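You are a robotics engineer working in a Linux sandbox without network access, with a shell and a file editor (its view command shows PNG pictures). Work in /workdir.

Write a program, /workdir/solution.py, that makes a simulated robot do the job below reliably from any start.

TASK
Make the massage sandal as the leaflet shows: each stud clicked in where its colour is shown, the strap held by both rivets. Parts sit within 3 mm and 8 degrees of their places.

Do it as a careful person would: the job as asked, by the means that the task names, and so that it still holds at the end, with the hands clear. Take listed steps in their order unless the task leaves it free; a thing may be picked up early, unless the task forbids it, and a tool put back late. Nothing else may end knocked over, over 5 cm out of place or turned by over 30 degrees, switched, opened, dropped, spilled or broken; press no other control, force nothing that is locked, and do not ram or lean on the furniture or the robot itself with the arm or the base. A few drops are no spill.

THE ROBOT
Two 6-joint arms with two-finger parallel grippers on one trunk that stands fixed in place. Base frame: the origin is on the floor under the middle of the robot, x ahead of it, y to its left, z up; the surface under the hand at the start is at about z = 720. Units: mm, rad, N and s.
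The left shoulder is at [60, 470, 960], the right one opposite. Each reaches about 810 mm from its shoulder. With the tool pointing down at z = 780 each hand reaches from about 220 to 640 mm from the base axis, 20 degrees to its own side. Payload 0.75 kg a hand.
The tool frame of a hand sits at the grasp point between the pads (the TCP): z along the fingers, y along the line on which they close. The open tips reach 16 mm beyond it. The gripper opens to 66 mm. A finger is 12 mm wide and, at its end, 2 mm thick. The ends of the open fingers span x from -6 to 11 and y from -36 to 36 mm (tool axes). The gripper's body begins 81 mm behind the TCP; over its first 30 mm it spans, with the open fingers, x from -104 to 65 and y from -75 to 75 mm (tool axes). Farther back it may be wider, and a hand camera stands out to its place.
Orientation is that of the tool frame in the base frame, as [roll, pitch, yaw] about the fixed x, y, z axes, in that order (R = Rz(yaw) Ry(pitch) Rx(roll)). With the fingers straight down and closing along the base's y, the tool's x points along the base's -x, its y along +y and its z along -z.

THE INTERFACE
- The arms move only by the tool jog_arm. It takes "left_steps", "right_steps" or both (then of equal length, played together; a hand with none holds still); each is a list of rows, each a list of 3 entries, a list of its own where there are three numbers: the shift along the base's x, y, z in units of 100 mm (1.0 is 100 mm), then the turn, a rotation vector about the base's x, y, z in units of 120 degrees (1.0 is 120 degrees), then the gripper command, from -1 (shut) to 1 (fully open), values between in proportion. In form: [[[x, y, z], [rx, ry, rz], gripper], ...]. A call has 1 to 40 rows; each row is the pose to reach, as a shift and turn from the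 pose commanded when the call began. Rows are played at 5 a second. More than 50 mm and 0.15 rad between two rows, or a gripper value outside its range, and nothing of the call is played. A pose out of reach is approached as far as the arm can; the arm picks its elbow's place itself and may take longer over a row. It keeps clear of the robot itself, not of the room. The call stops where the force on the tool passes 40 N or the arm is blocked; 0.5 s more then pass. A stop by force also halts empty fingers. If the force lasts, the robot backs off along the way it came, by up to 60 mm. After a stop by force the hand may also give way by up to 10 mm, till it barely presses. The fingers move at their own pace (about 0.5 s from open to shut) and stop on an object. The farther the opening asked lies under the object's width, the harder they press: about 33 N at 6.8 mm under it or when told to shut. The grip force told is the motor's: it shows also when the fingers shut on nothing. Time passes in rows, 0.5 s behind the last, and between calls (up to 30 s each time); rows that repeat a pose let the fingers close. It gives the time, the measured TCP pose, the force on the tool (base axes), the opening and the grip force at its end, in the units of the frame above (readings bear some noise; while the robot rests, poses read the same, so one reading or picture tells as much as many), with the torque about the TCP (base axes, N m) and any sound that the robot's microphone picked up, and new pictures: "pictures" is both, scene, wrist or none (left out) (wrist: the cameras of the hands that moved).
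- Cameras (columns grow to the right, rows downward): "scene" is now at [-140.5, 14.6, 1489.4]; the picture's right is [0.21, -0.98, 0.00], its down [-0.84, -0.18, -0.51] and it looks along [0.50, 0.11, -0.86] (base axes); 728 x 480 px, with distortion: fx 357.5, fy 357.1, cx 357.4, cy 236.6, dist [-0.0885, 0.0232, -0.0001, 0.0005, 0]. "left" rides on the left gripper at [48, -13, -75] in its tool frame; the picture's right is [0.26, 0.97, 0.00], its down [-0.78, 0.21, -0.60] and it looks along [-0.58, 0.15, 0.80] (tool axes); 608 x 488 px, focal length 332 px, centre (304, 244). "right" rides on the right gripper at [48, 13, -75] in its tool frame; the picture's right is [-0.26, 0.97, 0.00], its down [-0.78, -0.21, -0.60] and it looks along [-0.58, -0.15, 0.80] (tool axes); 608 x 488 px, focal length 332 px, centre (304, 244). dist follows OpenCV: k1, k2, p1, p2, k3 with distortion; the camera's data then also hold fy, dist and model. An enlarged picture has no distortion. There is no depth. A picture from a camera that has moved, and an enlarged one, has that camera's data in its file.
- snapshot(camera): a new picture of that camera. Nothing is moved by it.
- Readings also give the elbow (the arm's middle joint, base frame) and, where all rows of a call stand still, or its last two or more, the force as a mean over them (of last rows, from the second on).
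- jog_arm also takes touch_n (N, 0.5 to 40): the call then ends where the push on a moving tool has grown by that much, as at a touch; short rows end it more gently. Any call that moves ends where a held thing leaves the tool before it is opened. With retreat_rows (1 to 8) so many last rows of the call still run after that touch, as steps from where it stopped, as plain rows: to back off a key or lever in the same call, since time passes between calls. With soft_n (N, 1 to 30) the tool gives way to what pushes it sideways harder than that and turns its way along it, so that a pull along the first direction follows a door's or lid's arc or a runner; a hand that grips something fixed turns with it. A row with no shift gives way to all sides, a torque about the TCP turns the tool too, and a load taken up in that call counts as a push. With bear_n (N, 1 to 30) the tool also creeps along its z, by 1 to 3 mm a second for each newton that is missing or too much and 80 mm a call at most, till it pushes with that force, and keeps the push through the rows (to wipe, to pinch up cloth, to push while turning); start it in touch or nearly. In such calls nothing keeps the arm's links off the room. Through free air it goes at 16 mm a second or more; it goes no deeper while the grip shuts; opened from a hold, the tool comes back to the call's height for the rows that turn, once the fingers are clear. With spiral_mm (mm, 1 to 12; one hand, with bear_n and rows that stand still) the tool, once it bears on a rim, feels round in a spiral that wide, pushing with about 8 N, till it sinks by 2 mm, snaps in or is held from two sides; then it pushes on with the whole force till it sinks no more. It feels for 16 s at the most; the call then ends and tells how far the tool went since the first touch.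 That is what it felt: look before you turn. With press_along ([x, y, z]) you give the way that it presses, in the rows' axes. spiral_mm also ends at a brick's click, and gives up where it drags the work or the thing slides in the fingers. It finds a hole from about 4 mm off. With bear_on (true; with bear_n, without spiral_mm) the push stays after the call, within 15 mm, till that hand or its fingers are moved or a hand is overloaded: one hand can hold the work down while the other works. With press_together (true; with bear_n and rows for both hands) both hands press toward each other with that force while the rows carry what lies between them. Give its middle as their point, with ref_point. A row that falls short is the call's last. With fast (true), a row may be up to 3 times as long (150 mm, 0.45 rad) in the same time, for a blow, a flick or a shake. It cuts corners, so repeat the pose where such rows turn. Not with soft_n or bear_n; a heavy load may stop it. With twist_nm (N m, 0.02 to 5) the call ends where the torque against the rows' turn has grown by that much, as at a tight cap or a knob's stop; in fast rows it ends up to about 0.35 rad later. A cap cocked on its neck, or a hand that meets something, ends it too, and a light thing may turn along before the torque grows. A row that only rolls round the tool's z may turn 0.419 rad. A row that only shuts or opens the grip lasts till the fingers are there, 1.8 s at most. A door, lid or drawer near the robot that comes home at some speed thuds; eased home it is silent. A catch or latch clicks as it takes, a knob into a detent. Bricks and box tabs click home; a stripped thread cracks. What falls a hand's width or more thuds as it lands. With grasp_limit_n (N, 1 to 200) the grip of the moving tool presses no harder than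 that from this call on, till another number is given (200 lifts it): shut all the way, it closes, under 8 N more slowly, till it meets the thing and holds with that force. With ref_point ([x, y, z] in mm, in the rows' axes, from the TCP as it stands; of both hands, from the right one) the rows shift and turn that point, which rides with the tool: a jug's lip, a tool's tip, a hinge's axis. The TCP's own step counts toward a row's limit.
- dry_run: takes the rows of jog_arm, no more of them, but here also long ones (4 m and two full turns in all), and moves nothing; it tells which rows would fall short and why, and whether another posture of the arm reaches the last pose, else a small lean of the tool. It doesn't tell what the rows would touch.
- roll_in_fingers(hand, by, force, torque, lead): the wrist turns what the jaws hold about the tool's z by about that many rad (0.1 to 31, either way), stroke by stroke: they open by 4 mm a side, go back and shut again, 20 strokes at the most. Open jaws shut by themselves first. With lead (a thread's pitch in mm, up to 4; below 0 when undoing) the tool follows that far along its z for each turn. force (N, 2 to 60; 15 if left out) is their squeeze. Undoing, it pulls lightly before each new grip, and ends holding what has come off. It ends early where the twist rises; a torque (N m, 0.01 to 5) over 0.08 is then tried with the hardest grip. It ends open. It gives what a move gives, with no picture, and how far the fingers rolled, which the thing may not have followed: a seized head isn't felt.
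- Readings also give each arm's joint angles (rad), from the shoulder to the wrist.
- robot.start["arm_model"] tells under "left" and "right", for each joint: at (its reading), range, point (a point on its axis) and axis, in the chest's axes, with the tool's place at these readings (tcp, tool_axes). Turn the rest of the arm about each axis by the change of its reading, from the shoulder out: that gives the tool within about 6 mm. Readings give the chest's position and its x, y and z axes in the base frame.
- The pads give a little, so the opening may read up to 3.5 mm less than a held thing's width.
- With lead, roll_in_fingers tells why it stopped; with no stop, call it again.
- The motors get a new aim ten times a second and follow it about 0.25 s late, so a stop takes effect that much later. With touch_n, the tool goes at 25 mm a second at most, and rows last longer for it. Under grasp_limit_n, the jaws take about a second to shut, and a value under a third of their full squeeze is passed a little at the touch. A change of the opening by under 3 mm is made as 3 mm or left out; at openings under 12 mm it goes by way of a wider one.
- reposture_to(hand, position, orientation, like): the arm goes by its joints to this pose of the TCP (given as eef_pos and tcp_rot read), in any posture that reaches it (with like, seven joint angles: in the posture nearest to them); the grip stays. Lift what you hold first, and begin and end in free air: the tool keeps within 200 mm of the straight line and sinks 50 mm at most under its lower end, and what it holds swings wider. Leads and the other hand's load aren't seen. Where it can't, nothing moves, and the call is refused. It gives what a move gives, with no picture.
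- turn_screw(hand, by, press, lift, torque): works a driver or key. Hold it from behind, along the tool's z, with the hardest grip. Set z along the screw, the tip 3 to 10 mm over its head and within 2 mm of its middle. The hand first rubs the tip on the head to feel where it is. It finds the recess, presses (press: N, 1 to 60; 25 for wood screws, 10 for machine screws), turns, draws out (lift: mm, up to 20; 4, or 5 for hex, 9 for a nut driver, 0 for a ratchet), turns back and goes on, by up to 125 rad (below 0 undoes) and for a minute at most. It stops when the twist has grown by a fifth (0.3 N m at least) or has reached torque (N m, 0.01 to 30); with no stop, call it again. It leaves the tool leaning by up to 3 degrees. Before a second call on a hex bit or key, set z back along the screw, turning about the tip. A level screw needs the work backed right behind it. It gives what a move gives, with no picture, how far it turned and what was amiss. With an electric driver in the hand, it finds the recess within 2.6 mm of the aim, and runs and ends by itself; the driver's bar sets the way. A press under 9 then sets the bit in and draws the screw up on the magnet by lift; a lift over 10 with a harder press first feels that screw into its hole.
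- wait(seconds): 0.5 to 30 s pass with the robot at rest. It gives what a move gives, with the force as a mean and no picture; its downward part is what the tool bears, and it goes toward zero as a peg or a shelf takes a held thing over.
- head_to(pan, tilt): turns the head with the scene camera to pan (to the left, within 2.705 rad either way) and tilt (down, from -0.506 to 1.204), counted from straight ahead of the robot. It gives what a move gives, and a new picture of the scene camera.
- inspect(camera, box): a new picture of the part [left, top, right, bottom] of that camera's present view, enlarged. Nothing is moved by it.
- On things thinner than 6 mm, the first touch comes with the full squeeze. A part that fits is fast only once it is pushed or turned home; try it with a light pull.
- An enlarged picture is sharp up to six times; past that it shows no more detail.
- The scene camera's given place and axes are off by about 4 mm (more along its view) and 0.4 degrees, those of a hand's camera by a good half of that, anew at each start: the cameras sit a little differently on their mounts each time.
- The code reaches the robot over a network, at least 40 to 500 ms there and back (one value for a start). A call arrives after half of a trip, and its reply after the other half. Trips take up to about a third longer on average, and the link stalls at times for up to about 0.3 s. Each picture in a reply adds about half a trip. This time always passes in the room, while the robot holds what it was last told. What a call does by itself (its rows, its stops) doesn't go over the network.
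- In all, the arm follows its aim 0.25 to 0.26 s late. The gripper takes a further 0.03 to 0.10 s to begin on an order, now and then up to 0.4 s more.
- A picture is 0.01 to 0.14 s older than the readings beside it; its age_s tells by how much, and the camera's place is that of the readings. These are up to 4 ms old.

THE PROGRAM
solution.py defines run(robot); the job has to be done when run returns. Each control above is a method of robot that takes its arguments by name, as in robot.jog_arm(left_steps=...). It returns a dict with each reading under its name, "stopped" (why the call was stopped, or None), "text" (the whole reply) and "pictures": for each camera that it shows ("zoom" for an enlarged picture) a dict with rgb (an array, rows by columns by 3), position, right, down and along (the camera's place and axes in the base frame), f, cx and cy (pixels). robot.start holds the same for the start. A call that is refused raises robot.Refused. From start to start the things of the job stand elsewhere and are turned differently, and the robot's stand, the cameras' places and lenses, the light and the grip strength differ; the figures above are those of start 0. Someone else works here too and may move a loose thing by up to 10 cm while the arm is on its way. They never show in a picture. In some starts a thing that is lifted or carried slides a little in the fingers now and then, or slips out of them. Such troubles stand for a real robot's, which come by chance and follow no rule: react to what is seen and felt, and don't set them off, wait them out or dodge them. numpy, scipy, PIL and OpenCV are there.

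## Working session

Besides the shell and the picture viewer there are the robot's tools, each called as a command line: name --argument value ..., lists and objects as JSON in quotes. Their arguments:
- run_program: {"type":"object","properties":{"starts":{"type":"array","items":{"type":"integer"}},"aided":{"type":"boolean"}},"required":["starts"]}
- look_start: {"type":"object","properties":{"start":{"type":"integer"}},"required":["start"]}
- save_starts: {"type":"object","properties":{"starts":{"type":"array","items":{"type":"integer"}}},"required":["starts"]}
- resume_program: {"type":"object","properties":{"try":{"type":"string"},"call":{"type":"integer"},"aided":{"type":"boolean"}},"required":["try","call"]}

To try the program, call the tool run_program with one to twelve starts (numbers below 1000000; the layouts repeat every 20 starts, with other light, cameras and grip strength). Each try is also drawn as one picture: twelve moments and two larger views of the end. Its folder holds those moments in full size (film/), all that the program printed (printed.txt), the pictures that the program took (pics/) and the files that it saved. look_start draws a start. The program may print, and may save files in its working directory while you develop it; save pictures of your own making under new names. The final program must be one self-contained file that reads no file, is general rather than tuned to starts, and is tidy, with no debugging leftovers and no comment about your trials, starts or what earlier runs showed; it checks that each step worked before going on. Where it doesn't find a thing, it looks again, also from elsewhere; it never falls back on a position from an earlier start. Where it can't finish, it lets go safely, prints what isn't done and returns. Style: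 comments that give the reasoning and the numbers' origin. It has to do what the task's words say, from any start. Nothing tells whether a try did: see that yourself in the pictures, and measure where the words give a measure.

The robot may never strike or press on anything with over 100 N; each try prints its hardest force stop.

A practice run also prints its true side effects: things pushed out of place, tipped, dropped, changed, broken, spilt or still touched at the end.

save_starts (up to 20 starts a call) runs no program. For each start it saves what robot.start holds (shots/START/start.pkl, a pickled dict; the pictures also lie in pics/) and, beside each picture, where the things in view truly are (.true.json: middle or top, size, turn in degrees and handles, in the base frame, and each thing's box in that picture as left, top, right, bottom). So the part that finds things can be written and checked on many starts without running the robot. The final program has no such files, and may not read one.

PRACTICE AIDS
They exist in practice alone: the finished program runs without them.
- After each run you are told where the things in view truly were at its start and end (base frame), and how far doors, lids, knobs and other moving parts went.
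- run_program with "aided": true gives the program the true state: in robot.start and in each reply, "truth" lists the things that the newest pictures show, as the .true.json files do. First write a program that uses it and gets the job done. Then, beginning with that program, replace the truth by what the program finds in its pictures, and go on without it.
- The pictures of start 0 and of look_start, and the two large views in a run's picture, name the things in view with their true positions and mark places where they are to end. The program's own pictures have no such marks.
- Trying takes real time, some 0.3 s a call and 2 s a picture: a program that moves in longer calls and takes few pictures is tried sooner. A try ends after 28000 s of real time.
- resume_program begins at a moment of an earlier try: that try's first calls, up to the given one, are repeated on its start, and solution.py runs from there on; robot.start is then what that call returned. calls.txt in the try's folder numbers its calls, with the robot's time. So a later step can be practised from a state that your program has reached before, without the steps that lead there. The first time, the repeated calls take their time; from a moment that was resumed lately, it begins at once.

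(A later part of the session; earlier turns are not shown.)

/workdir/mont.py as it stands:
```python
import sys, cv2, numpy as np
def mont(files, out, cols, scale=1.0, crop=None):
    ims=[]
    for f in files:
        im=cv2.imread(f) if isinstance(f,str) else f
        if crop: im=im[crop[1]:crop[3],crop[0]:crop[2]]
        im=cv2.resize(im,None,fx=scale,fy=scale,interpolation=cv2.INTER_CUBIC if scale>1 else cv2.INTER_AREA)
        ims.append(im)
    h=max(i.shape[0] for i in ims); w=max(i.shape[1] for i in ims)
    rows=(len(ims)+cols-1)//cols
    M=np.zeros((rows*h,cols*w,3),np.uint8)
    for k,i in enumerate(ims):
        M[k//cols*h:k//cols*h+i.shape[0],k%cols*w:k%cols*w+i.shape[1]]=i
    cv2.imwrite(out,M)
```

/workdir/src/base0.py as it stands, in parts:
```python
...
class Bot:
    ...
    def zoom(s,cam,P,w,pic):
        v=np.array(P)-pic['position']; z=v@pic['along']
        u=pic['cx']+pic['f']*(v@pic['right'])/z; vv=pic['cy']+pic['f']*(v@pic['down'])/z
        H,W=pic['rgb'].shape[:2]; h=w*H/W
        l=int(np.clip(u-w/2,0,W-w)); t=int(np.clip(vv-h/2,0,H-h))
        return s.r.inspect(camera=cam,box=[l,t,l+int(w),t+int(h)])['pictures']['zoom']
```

run_program --starts '[1]' --aided true

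```text
start 1: the program crashed; ended at 49 s after 24 calls; force stops 0; side effects: massage sole is still touched; massage stud8 is still touched; picture: runs/008_start1/film.png
truly, at the start (base frame, mm): wooden sandal sole middle [472.0, 0.0, 742.0], turned -90.0 degrees; black sandal strap middle [339.0, 54.0, 763.0], turned -18.0 degrees; large red massage stud middle [420.0, 210.0, 747.0], turned -90.0 degrees; medium yellow massage stud middle [370.0, 260.0, 746.0], turned -90.0 degrees; small blue massage stud middle [420.0, -210.0, 746.0], turned -90.0 degrees; large red massage stud middle [540.0, -210.0, 740.0], turned 88.0 degrees; medium yellow massage stud middle [537.0, 178.0, 738.0], turned -80.0 degrees; small blue massage stud middle [384.0, 155.0, 736.0], turned 49.0 degrees; medium yellow massage stud middle [517.0, -245.0, 738.0], turned -35.0 degrees; large red massage stud middle [488.0, 319.0, 741.0], turned 81.0 degrees; medium yellow massage stud middle [434.0, -305.0, 738.0], turned 5.0 degrees; small blue massage stud middle [420.0, 260.0, 746.0], turned -90.0 degrees; brass rivet middle [335.0, -180.0, 736.0], turned 5.0 degrees; brass rivet middle [310.0, -242.0, 736.0], turned 19.0 degrees; grey work board middle [410.0, 0.0, 732.0], turned -90.0 degrees
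truly, at the end (base frame, mm): wooden sandal sole middle [472.0, 0.0, 742.0], turned -90.0 degrees; black sandal strap middle [339.0, 54.0, 763.0], turned -18.0 degrees; large red massage stud middle [420.0, 210.0, 747.0], turned -90.0 degrees; medium yellow massage stud middle [370.0, 260.0, 746.0], turned -90.0 degrees; small blue massage stud middle [420.0, -210.0, 746.0], turned -90.0 degrees; medium yellow massage stud middle [537.0, 178.0, 738.0], turned -80.0 degrees; small blue massage stud middle [384.0, 155.0, 736.0], turned 49.0 degrees; large red massage stud middle [488.0, 319.0, 741.0], turned 81.0 degrees; medium yellow massage stud middle [454.0, -87.0, 761.0], turned -73.0 degrees; small blue massage stud middle [420.0, 260.0, 746.0], turned -90.0 degrees; brass rivet middle [335.0, -180.0, 736.0], turned 5.0 degrees; brass rivet middle [310.0, -242.0, 736.0], turned 19.0 degrees; grey work board middle [410.0, 0.0, 732.0], turned -90.0 degrees; cream brush cup middle [610.0, -370.0, 768.0], turned -90.0 degrees; white wipe middle [774.0, 109.0, 750.0], its own corners [[768.0, 187.0, 747.0], [707.0, 45.0, 721.0], [821.0, 21.0, 720.0], [792.0, 181.0, 744.0]], 58% lying open; yellow tape roll middle [780.0, 152.0, 735.0], turned -50.0 degrees
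Traceback (most recent call last):
  File "solution.py", line 664, in run
    A.jog(Z * 5, bear_n=20, spiral_mm=4, press_along=[0, 0, -1], pictures='wrist'); state(A, 'spiral'); check('post')
                                                                                                        ~~~~~^^^^^^^^
  File "solution.py", line 659, in check
    p, ax, seen = see_sole(A, sp, sR, spread * 2, tag)
                  ~~~~~~~~^^^^^^^^^^^^^^^^^^^^^^^^^^^^
  File "solution.py", line 613, in see_sole
    dump(tag, v, dots=v.project(m[0] + HOLES @ m[1].T), hulls=[s[:2] + CIRCLE * s[2] for s in spots])
                                ~^^^
TypeError: 'NoneType' object is not subscriptable
```

```bash
cd /workdir; d=$(ls -d runs/*|tail -1); cat $d/log.txt | cut -c1-330; ls $d/*.jpg | wc -l
```

```text
calib True [2.56, -1.53, -1.54]
  [above] 6.7 [431.8, -294.8, 855.5] F [0.4, 0.5, 1.3] w 33.1 0.1  
  [h55] 8.1 [432.4, -288.4, 798.6] F [0.0, -0.3, 2.1] w 33.1 0.1  
s [-17.53, -4.22, 61.33] [0.82, -0.02, 0.57] misfit 0.07 iou 0.98
world [437.55, -311.31, 739.14] [0.06, -1.0, 0.04]
  [h25] 9.9 [438.1, -295.7, 770.5] F [0.6, 0.3, 1.7] w 33.1 0.0  
err [1.59, -0.89, 0.49] [-3.0, 15.0, 6.0, -5.0, -5.0, 5.0]
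s [-6.94, 1.25, 33.73] [0.82, -0.01, 0.57] misfit 0.08 iou 0.97
world [437.76, -310.38, 739.33] [0.06, -1.0, 0.04]
  [h8] 12.0 [437.1, -292.8, 753.0] F [-3.5, -2.7, 3.0] w 33.1 0.0  
err [0.42, 1.08, -0.19] [3.0, 15.0, -6.0, -5.0, -5.0, 5.0]
s [4.96, 0.37, 22.53] [0.83, -0.0, 0.56] misfit 0.06 iou 0.98
world [438.01, -310.35, 738.05] [0.07, -1.0, 0.06]
  [down] 13.8 [438.3, -292.3, 749.8] F [-15.1, -7.2, 21.6] w 31.2 0.1  
err [1.36, 1.55, 9.89]
s [7.25, 1.12, 20.33] [0.83, -0.02, 0.56] misfit 0.07 iou 0.98
want [9.68, -0.0, 14.63] diff [-0.95, -1.58, -6.01]
  [shut] 15.7 [442.6, -292.8, 749.6] F [-4.1, -0.9, 16.2] w 14.2 32.4  
  [lift] 17.5 [433.4, -296.6, 819.1] F [0.5, -0.7, -1.6] w 14.2 33.1  
held [6.53, -0.84, 20.24] [0.84, 0.01, 0.55] misfit 0.11 iou 0.96
theta 56.9
  [hover] 23.7 [454.4, -89.5, 830.9] F [0.4, -0.2, 1.6] w 14.2 33.0  
sole 11 [np.int64(15), np.int64(7), np.int64(13), np.int64(14), np.int64(12), np.int64(6), np.int64(11), np.int64(5), np.int64(10), np.int64(4), np.int64(3)] sole [466.94, 3.53, 758.22] [1.09, 1.6, 1.07]
held [5.67, -1.17, 22.81] [0.86, 0.04, 0.52] misfit 0.44 iou 0.88
tip in sole [-1.07, 2.79, 46.78] axis [0.11, -0.01, -0.99]
  [h20] 25.6 [448.7, -93.5, 804.8] F [1.1, 0.5, 1.5] w 14.2 33.1  
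err [-2.56, -0.01, 2.37] [-3.0, 15.0, 6.0, 5.0, 5.0, -5.0]
sole 9 [np.int64(9), np.int64(8), np.int64(15), np.int64(7), np.int64(13), np.int64(14), np.int64(12), np.int64(6)] sole [468.82, 3.95, 760.17] [0.38, -0.31, -0.09]
held [5.44, -1.24, 23.81] [0.87, 0.05, 0.49] misfit 0.51 iou 0.85
tip in sole [-0.03, -3.58, 20.62] axis [0.03, -0.02, -1.0]
  [h8] 27.4 [451.7, -94.4, 791.0] F [-3.3, -1.0, 2.7] w 14.2 33.6  
err [-0.09, -0.04, -0.55] [-3.0, 15.0, -6.0, 5.0, 5.0, -5.0]
sole 6 [np.int64(9), np.int64(15), np.int64(8), np.int64(7), np.int64(13)] sole [469.5, 3.75, 760.87] [0.04, -0.08, -0.02]
held [4.93, -1.38, 24.85] [0.88, 0.05, 0.47] misfit 0.57 iou 0.81
tip in sole [-0.74, -0.2, 6.85] axis [0.02, 0.0, -1.0]
  [h3] 29.3 [453.1, -95.0, 786.9] F [-3.4, -1.8, 2.8] w 14.2 32.7  
err [1.19, 0.67, 0.15] [-3.0, 15.0, -6.0, 5.0, 5.0, -5.0]
pre 5 [np.int64(9), np.int64(8), np.int64(7), np.int64(15)] sole [469.81, 3.55, 760.92] [0.13, -0.07, 0.15]
held [4.47, -1.59, 25.22] [0.86, 0.03, 0.5] misfit 0.69 iou 0.79
tip in sole [-0.76, 0.97, 3.34] axis [0.0, 0.0, -1.0] ([453.0, -89.0, 768.0], -78.0, 8) ([472.0, 0.0, 742.0], -90.0, 0)
  [spiral] 48.8 [454.7, -89.2, 774.8] F [0.0, -0.4, 2.9] w 14.2 32.6 stopped in row 5 (right hand): it sank and bears again, or is held from two sides; the commanded pose is now the measured one the right tool went since the first touch: [0.7, 5.7, -8.1] | stopped in row 5 (right hand): it sank and bears again, or is held from t
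13
```

```bash
cd /workdir; cat > m.py <<'E'
import sys,glob,os
from mont import mont
# m.py run cols scale pattern...
d=sys.argv[1]
if d=='-': d=sorted(glob.glob('runs/*'))[-1]
elif not os.path.isdir(d): d=sorted(glob.glob('runs/*'+d+'*'))[-1]
fs=[]
for p in sys.argv[4:]:
    if p.isdigit(): p='d%03d_*.jpg'%int(p)
    if '-' in p and p.replace('-','').isdigit():
        a,b=map(int,p.split('-')); fs+=[f for k in range(a,b+1) for f in sorted(glob.glob(d+'/d%03d_*.jpg'%k))]
    else: fs+=sorted(glob.glob(d+'/'+p))
print(len(fs),d); mont(fs,'v/a.png',int(sys.argv[2]),float(sys.argv[3]))
E
python3 m.py - 3 0.8 3 4 5 7 12 13 ; ls runs/008_start1/pics | tail -4; tail -2 runs/008_start1/log.txt | head -1 | cut -c200-; python3 - <<'E'
import cv2,glob,numpy as np
a=cv2.imread('/workdir/v/a.png'); fs=sorted(glob.glob('/workdir/runs/008_start1/pics/*right.png'))[-1:]+sorted(glob.glob('/workdir/runs/008_start1/pics/*zoom.png'))[-1:]
b=np.hstack([cv2.resize(cv2.imread(f),None,fx=.8,fy=.8) for f in fs]); c=np.zeros((b.shape[0],a.shape[1],3),np.uint8); c[:,:b.shape[1]]=b
cv2.imwrite('/workdir/v/a.png',np.vstack([a,c]))
E
```

```text
6 runs/008_start1
028_zoom.json
028_zoom.png
029_right.json
029_right.png
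```

View /workdir/v/a.png

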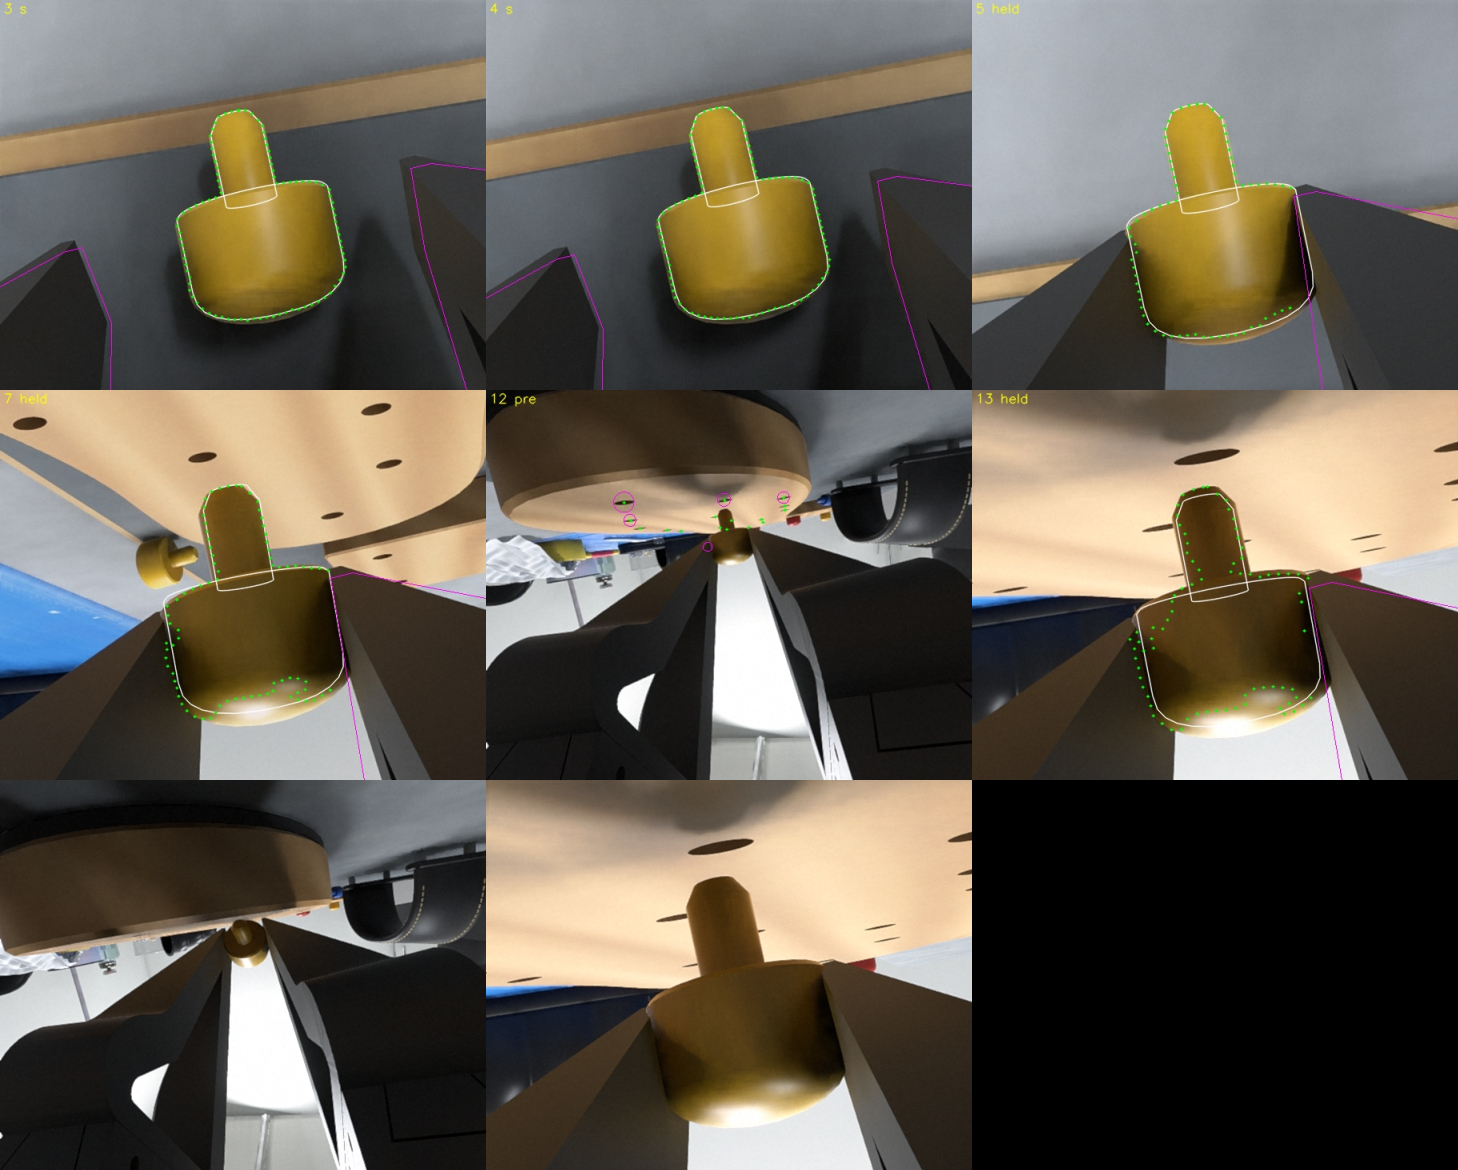

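```bash
cd /workdir && ls && cat mk.sh && cat src/a_geom.py src/b_vision.py
```

```text
__pycache__
dev.py
m.py
mk.sh
mont.py
pics
runs
shots
solution.py
src
start0
t_fing.py
t_pnp.py
t_prof.py
v
#!/bin/bash
# usage: mk.sh extra.py ...   (dev build)
cd /workdir; cat $(ls src/[a-m]_*.py) src/z_dev.py "$@" > solution.py; python3 -m py_compile solution.py
"""Assembles the massage sandal of the leaflet: ten studs, the strap, two rivets."""
import itertools

import cv2
import numpy as np
from scipy.ndimage import map_coordinates
from scipy.optimize import least_squares
from scipy.spatial.transform import Rotation

# ---------------------------------------------------------------- the kit (mm)
# Sole frame: u from heel to toe, v to the left, origin in the middle of its top.
# Places and sizes are measured in enlarged pictures of the parts; the colours are
# those of step 2 of the leaflet.
STUD_HOLES = [((-112, 2), 'red'), ((-80, 20), 'yellow'), ((-80, -17), 'blue'),
              ((-45, 18), 'red'), ((-43, -19), 'yellow'), ((-4, -1), 'blue'),
              ((35, 0), 'yellow'), ((81, 26), 'red'), ((79, -16), 'yellow'), ((112, 8), 'blue')]
RIVET_HOLES = [((-6, 39), 'brass'), ((-6, -39), 'brass')]
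PLAN = STUD_HOLES + RIVET_HOLES
PEGS = [(18, 39), (52, 39), (18, -39), (52, -39)]
HOLES = np.array([(u, v, 0.0) for u, v in [h for h, _ in PLAN] + PEGS])
HOLE_RADII = np.array([3.0] * 12 + [3.5] * 4)
TABLE, BOARD, RACK, SOLE = 720.0, 730.0, 745.0, 754.0     # heights of the tops


class Shape:
    """A stud or rivet: head and stem as rings (place along the axis, radius).

    The origin is the middle of the head's underside; the axis points along the stem."""

    def __init__(self, radius, height, dome, stem):
        self.radius, self.height, self.stem = radius, height, stem
        self.wall = height - dome
        self.head = np.array([(0, radius - 0.3), (-0.3, radius)] + [
            (-self.wall - dome * np.sin(t) ** 0.8, radius * np.cos(t) ** 0.8)
            for t in np.linspace(0, 1.5, 7)])
        self.pin = np.array([(0, 2.7), (stem - 1.5, 2.7), (stem, 1.8)])


SHAPES = {'red': Shape(10, 13, 4.5, 9), 'yellow': Shape(8, 12, 4, 9),
          'blue': Shape(6.5, 11, 3.3, 9), 'brass': Shape(6, 9, 1.1, 13)}

# ---------------------------------------------------------------- geometry
UP = np.array([0.0, 0.0, 1.0])
DOWN = np.diag([-1.0, 1.0, -1.0])


def norm(v):
    return np.linalg.norm(v, axis=-1)


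def unit(v):
    return np.asarray(v, float) / norm(v)


def wrap(angle):
    return (angle + np.pi) % (2 * np.pi) - np.pi


def turn(vector):
    return cv2.Rodrigues(np.asarray(vector, float))[0]


def turn_vector(matrix):
    return Rotation.from_matrix(matrix).as_rotvec()


def turn_onto(a, b):
    """The shortest turn that takes direction a to direction b."""
    axis = np.cross(a, b)
    return turn(axis * np.arctan2(norm(axis), a @ b) / (norm(axis) + 1e-12))


def rz(a):
    c, s = np.cos(a), np.sin(a)
    return np.array([[c, -s, 0], [s, c, 0], [0, 0, 1]])


def ry(a):
    c, s = np.cos(a), np.sin(a)
    return np.array([[c, 0, s], [0, 1, 0], [-s, 0, c]])


def heading(azimuth):
    return np.array([np.cos(azimuth), np.sin(azimuth), 0.0])


def across(axis):
    """Two unit vectors at right angles to the axis and to each other."""
    first = unit(np.cross(axis, np.eye(3)[np.argmin(np.abs(axis))]))
    return first, np.cross(axis, first)


def lean(azimuth, tilt):
    """Tool axes with level jaws: pointing down, tilted toward the azimuth.

    A tilt above 0 lowers the hand camera's side, one below 0 raises it."""
    return rz(azimuth) @ ry(-tilt) @ DOWN


class Failed(Exception):
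    """A step did not work; the caller looks again and tries anew."""


# ---------------------------------------------------------------- pictures
class View:
    """An undistorted picture and its camera's place in some frame."""

    def __init__(self, picture, origin=None, axes=None):
        self.rgb = np.asarray(picture['rgb'], np.float32)
        self.f = float(picture['f'])
        self.centre = np.array([picture['cx'], picture['cy']]) - 0.5   # to pixel middles
        self.size = np.array(self.rgb.shape[1::-1])
        self.origin = np.array(picture['position'], float) if origin is None else origin
        self.axes = camera_axes(picture) if axes is None else axes
        self.cast = np.array([-0.04, 0.02])     # the grey board's log(R/G), log(B/G)
        self.masks = {}

    def project(self, points):
        v = (points - self.origin) @ self.axes
        return self.centre + self.f * v[..., :2] / np.maximum(v[..., 2:], 1.0)

    def ray(self, pixel):
        d = (np.asarray(pixel, float) - self.centre) / self.f
        return np.concatenate([d, np.ones(d.shape[:-1] + (1,))], -1) @ self.axes.T

    def on_level(self, pixel, z):
        d = self.ray(pixel)
        return self.origin + d * (z - self.origin[2]) / d[..., 2:]

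    def scale(self, point):
        """Pixels per mm at this point."""
        return self.f / max((point - self.origin) @ self.axes[:, 2], 1.0)

    def shows(self, points, margin=0):
        pixel = self.project(points)
        return np.all((pixel >= margin) & (pixel < self.size - margin), -1)

    def sample(self, pixel, image=None):
        image = self.rgb if image is None else image
        where = [pixel[..., 1], pixel[..., 0]]
        if image.ndim == 2:
            return map_coordinates(image, where, order=1, mode='nearest')
        return np.stack([map_coordinates(image[..., k], where, order=1, mode='nearest')
                         for k in range(3)], -1)

    def mask(self, colour):
        """Pixels of this colour, told by ratios so that shade does not matter.

        With a = log(R/G) and b = log(B/G), grey is at (0, 0), wood on the line
        b = -1.5 a, yellow and brass near (0.3, -1.2), red at (1.1, -0.1) and blue
        at (-0.5, 0.5). The limits lie about a third of the way to each."""
        if not self.masks:
            logs = np.log(cv2.GaussianBlur(self.rgb, (0, 0), 0.9) + 8)
            a = logs[..., 0] - logs[..., 1] - self.cast[0]
            b = logs[..., 2] - logs[..., 1] - self.cast[1]
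            yellow = (-b - 1.6 * a > 0.2) & (b < -0.4) & (a > 0.05)
            self.masks = {'yellow': yellow, 'brass': yellow,
                          'red': (a + 0.66 * b > 0.33) & (a > 0.4),
                          'blue': (b - a > 0.45) & (b > 0.2),
                          'wood': (a > 0.13) & (b < -0.16) & (np.abs(b + 1.5 * a) < 0.22)}
        return self.masks[colour]


def camera_axes(picture):
    u, _, v = np.linalg.svd(np.array([picture[k] for k in ('right', 'down', 'along')], float).T)
    return u @ v


def contours(mask):
    found = cv2.findContours(mask.astype(np.uint8), cv2.RETR_EXTERNAL, cv2.CHAIN_APPROX_NONE)[0]
    return [c[:, 0] for c in found]


def solve(residuals, start, spread, rounds=12):
    """Robust least squares with a prior: the parameters lie within spread of 0.

    Residuals are in units of their noise; far ones count less (Cauchy weights),
    with a scale that shrinks as the fit settles. Returns parameters and residuals."""
    x = np.array(start, float)
    r = residuals(x)
    for _ in range(rounds):
        jacobian = np.array([(residuals(x + step) - r) / 0.004 for step in np.diag(spread * 0.004)]).T
        weight = 1 / (1 + (r / max(2.0, 2.5 * np.median(np.abs(r)))) ** 2)
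        normal = jacobian.T @ (weight[:, None] * jacobian) + np.eye(len(x))
        step = np.linalg.solve(normal, -jacobian.T @ (weight * r) - x / spread)
        step *= min(1.0, 1.5 / (norm(step) + 1e-9))
        x = x + step * spread
        r = residuals(x)
        if norm(step) < 0.003:
            break
    return x, r


# ---------------------------------------------------------------- studs in pictures
CIRCLE = np.array([heading(a)[:2] for a in np.linspace(0, 2 * np.pi, 72, endpoint=False)])


def silhouette(view, shape, centre, axis):
    """Head and stem, each as the pixels of its rings."""
    circle = CIRCLE[::2] @ np.array(across(axis))
    return [view.project(centre + rings[:, :1, None] * axis + rings[:, 1:, None] * circle).reshape(-1, 2)
            for rings in (shape.head, shape.pin)]


def outside(hull_points, pixels):
    """How far pixels lie outside the convex hull of these points (inside: below 0)."""
    return (pixels @ CIRCLE.T - (hull_points @ CIRCLE.T).max(0)).max(1)


class Blob:
    """A patch of one colour, with its rim found to a fraction of a pixel."""

    def __init__(self, view, rim, scale, hidden=()):
        self.view, self.scale = view, scale
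        self.corner = np.maximum(rim.min(0) - int(12 * scale) - 2, 0)
        span = np.minimum(rim.max(0) + int(12 * scale) + 2, view.size) - self.corner
        self.patch = cv2.fillPoly(np.zeros(span[::-1], np.uint8), [rim - self.corner], 1)
        self.area = self.patch.sum() / scale ** 2
        self.middle = np.argwhere(self.patch).mean(0)[::-1] + self.corner
        self.hidden = hidden
        pick = np.arange(0, len(rim), max(1, len(rim) // 90))
        tangent = (np.roll(rim, -3, 0) - np.roll(rim, 3, 0))[pick] + 1e-6
        outward = tangent[:, ::-1] * [-1, 1] / norm(tangent)[:, None]
        # The true edge is where the colour is half way from the inside's to the outside's.
        steps = np.linspace(-3.5, 3.5, 15)
        colours = view.sample(rim[pick, None] + outward[:, None] * steps[:, None])
        inner, outer = colours[:, :2].mean(1), colours[:, -2:].mean(1)
        contrast = inner - outer
        contrast -= 0.7 * contrast.mean(1, keepdims=True)       # shading tells less than hue
        share = ((colours - outer[:, None]) * contrast[:, None]).sum(2) / (
            ((inner - outer) * contrast).sum(1, keepdims=True) + 1e-6)
        offset = np.clip(share, 0, 1).sum(1) * 0.5 - 3.75
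        self.rim = rim[pick] + outward * offset[:, None]
        # Where a finger or the picture's edge cuts the patch, its rim is no silhouette.
        self.cut = np.any((self.rim < 3) | (self.rim > view.size - 4), 1)
        for hull in hidden:
            self.cut |= outside(hull, self.rim) < 0.8 * scale

    def misfit(self, shape, centre, axis):
        """Distances in mm from the rim to the shape's silhouette."""
        d = np.minimum(*[outside(p, self.rim) for p in silhouette(self.view, shape, centre, axis)])
        return np.where(self.cut, np.maximum(d, 0), d) / self.scale

    def overlap(self, shape, centre, axis):
        """Common area of patch and silhouette over their joint area."""
        drawn = np.zeros_like(self.patch)
        for points, value in [(p, 1) for p in silhouette(self.view, shape, centre, axis)]:
            cv2.fillConvexPoly(drawn, cv2.convexHull(np.int32((points - self.corner) * 16)), value, shift=4)
        seen = np.ones_like(self.patch)
        for hull in self.hidden:
            cv2.fillConvexPoly(seen, cv2.convexHull(np.int32(hull - self.corner)), 0)
        return (drawn & self.patch & seen).sum() / max(((drawn | self.patch) & seen).sum(), 1)


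def find_blobs(view, colour, scale, hidden=()):
    """Patches of this colour that are about as large as a stud seen at that scale."""
    size = 2 * int(0.4 * scale + 0.5) + 1       # bridges highlights up to about 1 mm wide
    mask = cv2.morphologyEx(view.mask(colour).astype(np.uint8), cv2.MORPH_CLOSE,
                            cv2.getStructuringElement(cv2.MORPH_ELLIPSE, (size, size)))
    return [Blob(view, rim, scale, hidden) for rim in contours(mask)
            if 25 < cv2.contourArea(rim) / scale ** 2 < 1100]


def fit_stud(blob, shape, centre, axis, shift=8.0, swing=0.3, extra=None):
    """The pose near (centre, axis) whose silhouette fits the blob: centre, axis, misfit."""
    sideways = np.array(across(axis))
    pivot = centre - axis * shape.height / 2

    def pose(x):
        tilted = unit(axis + x[3:] @ sideways)
        return pivot + x[:3] + tilted * shape.height / 2, tilted

    def residuals(x):
        r = blob.misfit(shape, *pose(x)) / max(0.15, 0.5 / blob.scale)
        return r if extra is None else np.append(r, extra(*pose(x)))

    x, _ = solve(residuals, np.zeros(5), np.array([shift] * 3 + [swing] * 2))
    return pose(x) + (np.abs(blob.misfit(shape, *pose(x))).mean(),)


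# ---------------------------------------------------------------- the sole's holes
def find_holes(view, widest=45):
    """Dark spots with wood all round: column, row and half length in pixels, longest first."""
    red = cv2.GaussianBlur(view.rgb[..., 0], (0, 0), 0.6)
    lit = cv2.morphologyEx(red, cv2.MORPH_CLOSE, np.ones((widest, widest), np.uint8))
    wood = view.mask('wood')
    count, labels, stats, _ = cv2.connectedComponentsWithStats((red < 0.55 * lit).astype(np.uint8))
    spots = []
    for k in range(1, count):
        x, y, w, h, area = stats[k]
        if area < 6 or area > widest ** 2 or min(x, y) < 4 or np.any([x + w, y + h] > view.size - 4):
            continue
        box = np.s_[y - 4:y + h + 4, x - 4:x + w + 4]
        core = (labels[box] == k).astype(np.uint8)
        near = cv2.dilate(core, np.ones((5, 5))) > 0
        ring = (cv2.dilate(core, np.ones((9, 9))) > 0) & ~near
        if wood[box][ring].mean() < 0.93:
            continue
        light, dark = 0.85 * np.median(red[box][ring]), 1.25 * np.median(red[box][core > 0])
        weight = (np.clip((light - red[box]) / max(light - dark, 5), 0, 1) * near).ravel()
        pixels = np.mgrid[box][::-1].reshape(2, -1)
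        if weight.sum() < 5:
            continue
        short, long = 2 * np.sqrt(np.linalg.eigvalsh(np.cov(pixels, aweights=weight, bias=True)))
        if weight.sum() > 0.75 * np.pi * short * long or short < 2:       # an ellipse is full
            spots.append((*np.average(pixels, 1, weight), long))
    return np.array(sorted(spots, key=lambda s: -s[2])).reshape(-1, 3)


def hole_images(view, centres, radii, normal):
    """Where round holes show: the middles and half lengths of their ellipses."""
    rims = view.project(centres[:, None] + radii[:, None, None] * (CIRCLE[::9] @ np.array(across(normal))))
    # The middle of an ellipse is not the image of the circle's middle: the near half
    # looks larger. To first order the mean of the rim's points goes half of that way.
    middle = view.project(centres)
    middle = middle + 2 * (rims.mean(1) - middle)
    spread = rims - rims.mean(1, keepdims=True)
    return np.c_[middle, np.sqrt(np.linalg.eigvalsh(np.einsum('hki,hkj->hij', spread, spread))[:, 1] / 4)]


def match_holes(view, spots, position, axes, pivot, spread, holes=HOLES, radii=HOLE_RADII):
    """The pose of a hole pattern in the view, from a rough one.

    The rough pose may be off by spread (three shifts, three turns about the pivot).
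    Each way to pair the largest spots with holes is followed up as a Kalman filter
    would, and the one that explains most spots wins.
    Returns position, axes and the holes that were seen, or None."""
    def pose(x):
        rotation = turn(x[3:])
        return pivot + x[:3] + rotation @ (position - pivot), rotation @ axes

    def predict(x):
        p, a = pose(x)
        return hole_images(view, p + holes @ a.T, radii, a[:, 2])

    def linear(x):
        y = predict(x)
        return y, np.stack([(predict(x + d) - y) / 0.002 for d in np.diag(spread * 0.002)], -1)

    noise = np.c_[0.5 + 0.02 * spots[:, 2], 0.5 + 0.02 * spots[:, 2], 0.5 + 0.06 * spots[:, 2]]

    def update(x, pairs):
        s, h = np.array(pairs).T
        for _ in range(3):
            y, jacobian = linear(x)
            j = (jacobian[h] / noise[s, :, None]).reshape(-1, 6)
            r = ((spots[s] - y[h]) / noise[s]).ravel()
            covariance = np.linalg.inv(j.T @ j + np.eye(6))
            step = covariance @ (j.T @ r - x / spread)
            x = x + step * spread
            if norm(step) < 0.05:
                break
        return x, covariance, y + jacobian @ step, jacobian, norm(r - j @ step) ** 2 + norm(x / spread) ** 2

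    def distances(k, y, jacobian, covariance):
        s = jacobian @ covariance @ jacobian.transpose(0, 2, 1) + np.diag(noise[k] ** 2)
        return np.einsum('hi,hij,hj->h', spots[k] - y, np.linalg.inv(s), spots[k] - y)

    y, jacobian = linear(np.zeros(6))
    tracks = [(0.0, [], (np.zeros(6), np.eye(6), y, jacobian, 0.0))]
    for k in range(min(len(spots), 16)):
        grown = []
        for _, pairs, state in tracks:
            grown.append((state[4] - 12 * len(pairs), pairs, state))
            d = distances(k, state[2], state[3], state[1])
            for h in np.argsort(d)[:3]:
                if d[h] < 16 and h not in [p[1] for p in pairs]:
                    new = update(state[0], pairs + [(k, h)])
                    grown.append((new[4] - 12 * (len(pairs) + 1), pairs + [(k, h)], new))
        grown.sort(key=lambda t: t[0])
        tracks = [t for t in grown[:6] if t[0] < grown[0][0] + 25]
    _, pairs, state = tracks[0]
    if len(pairs) < 3:
        return None
    return pose(state[0]) + ([h for _, h in pairs],)
```

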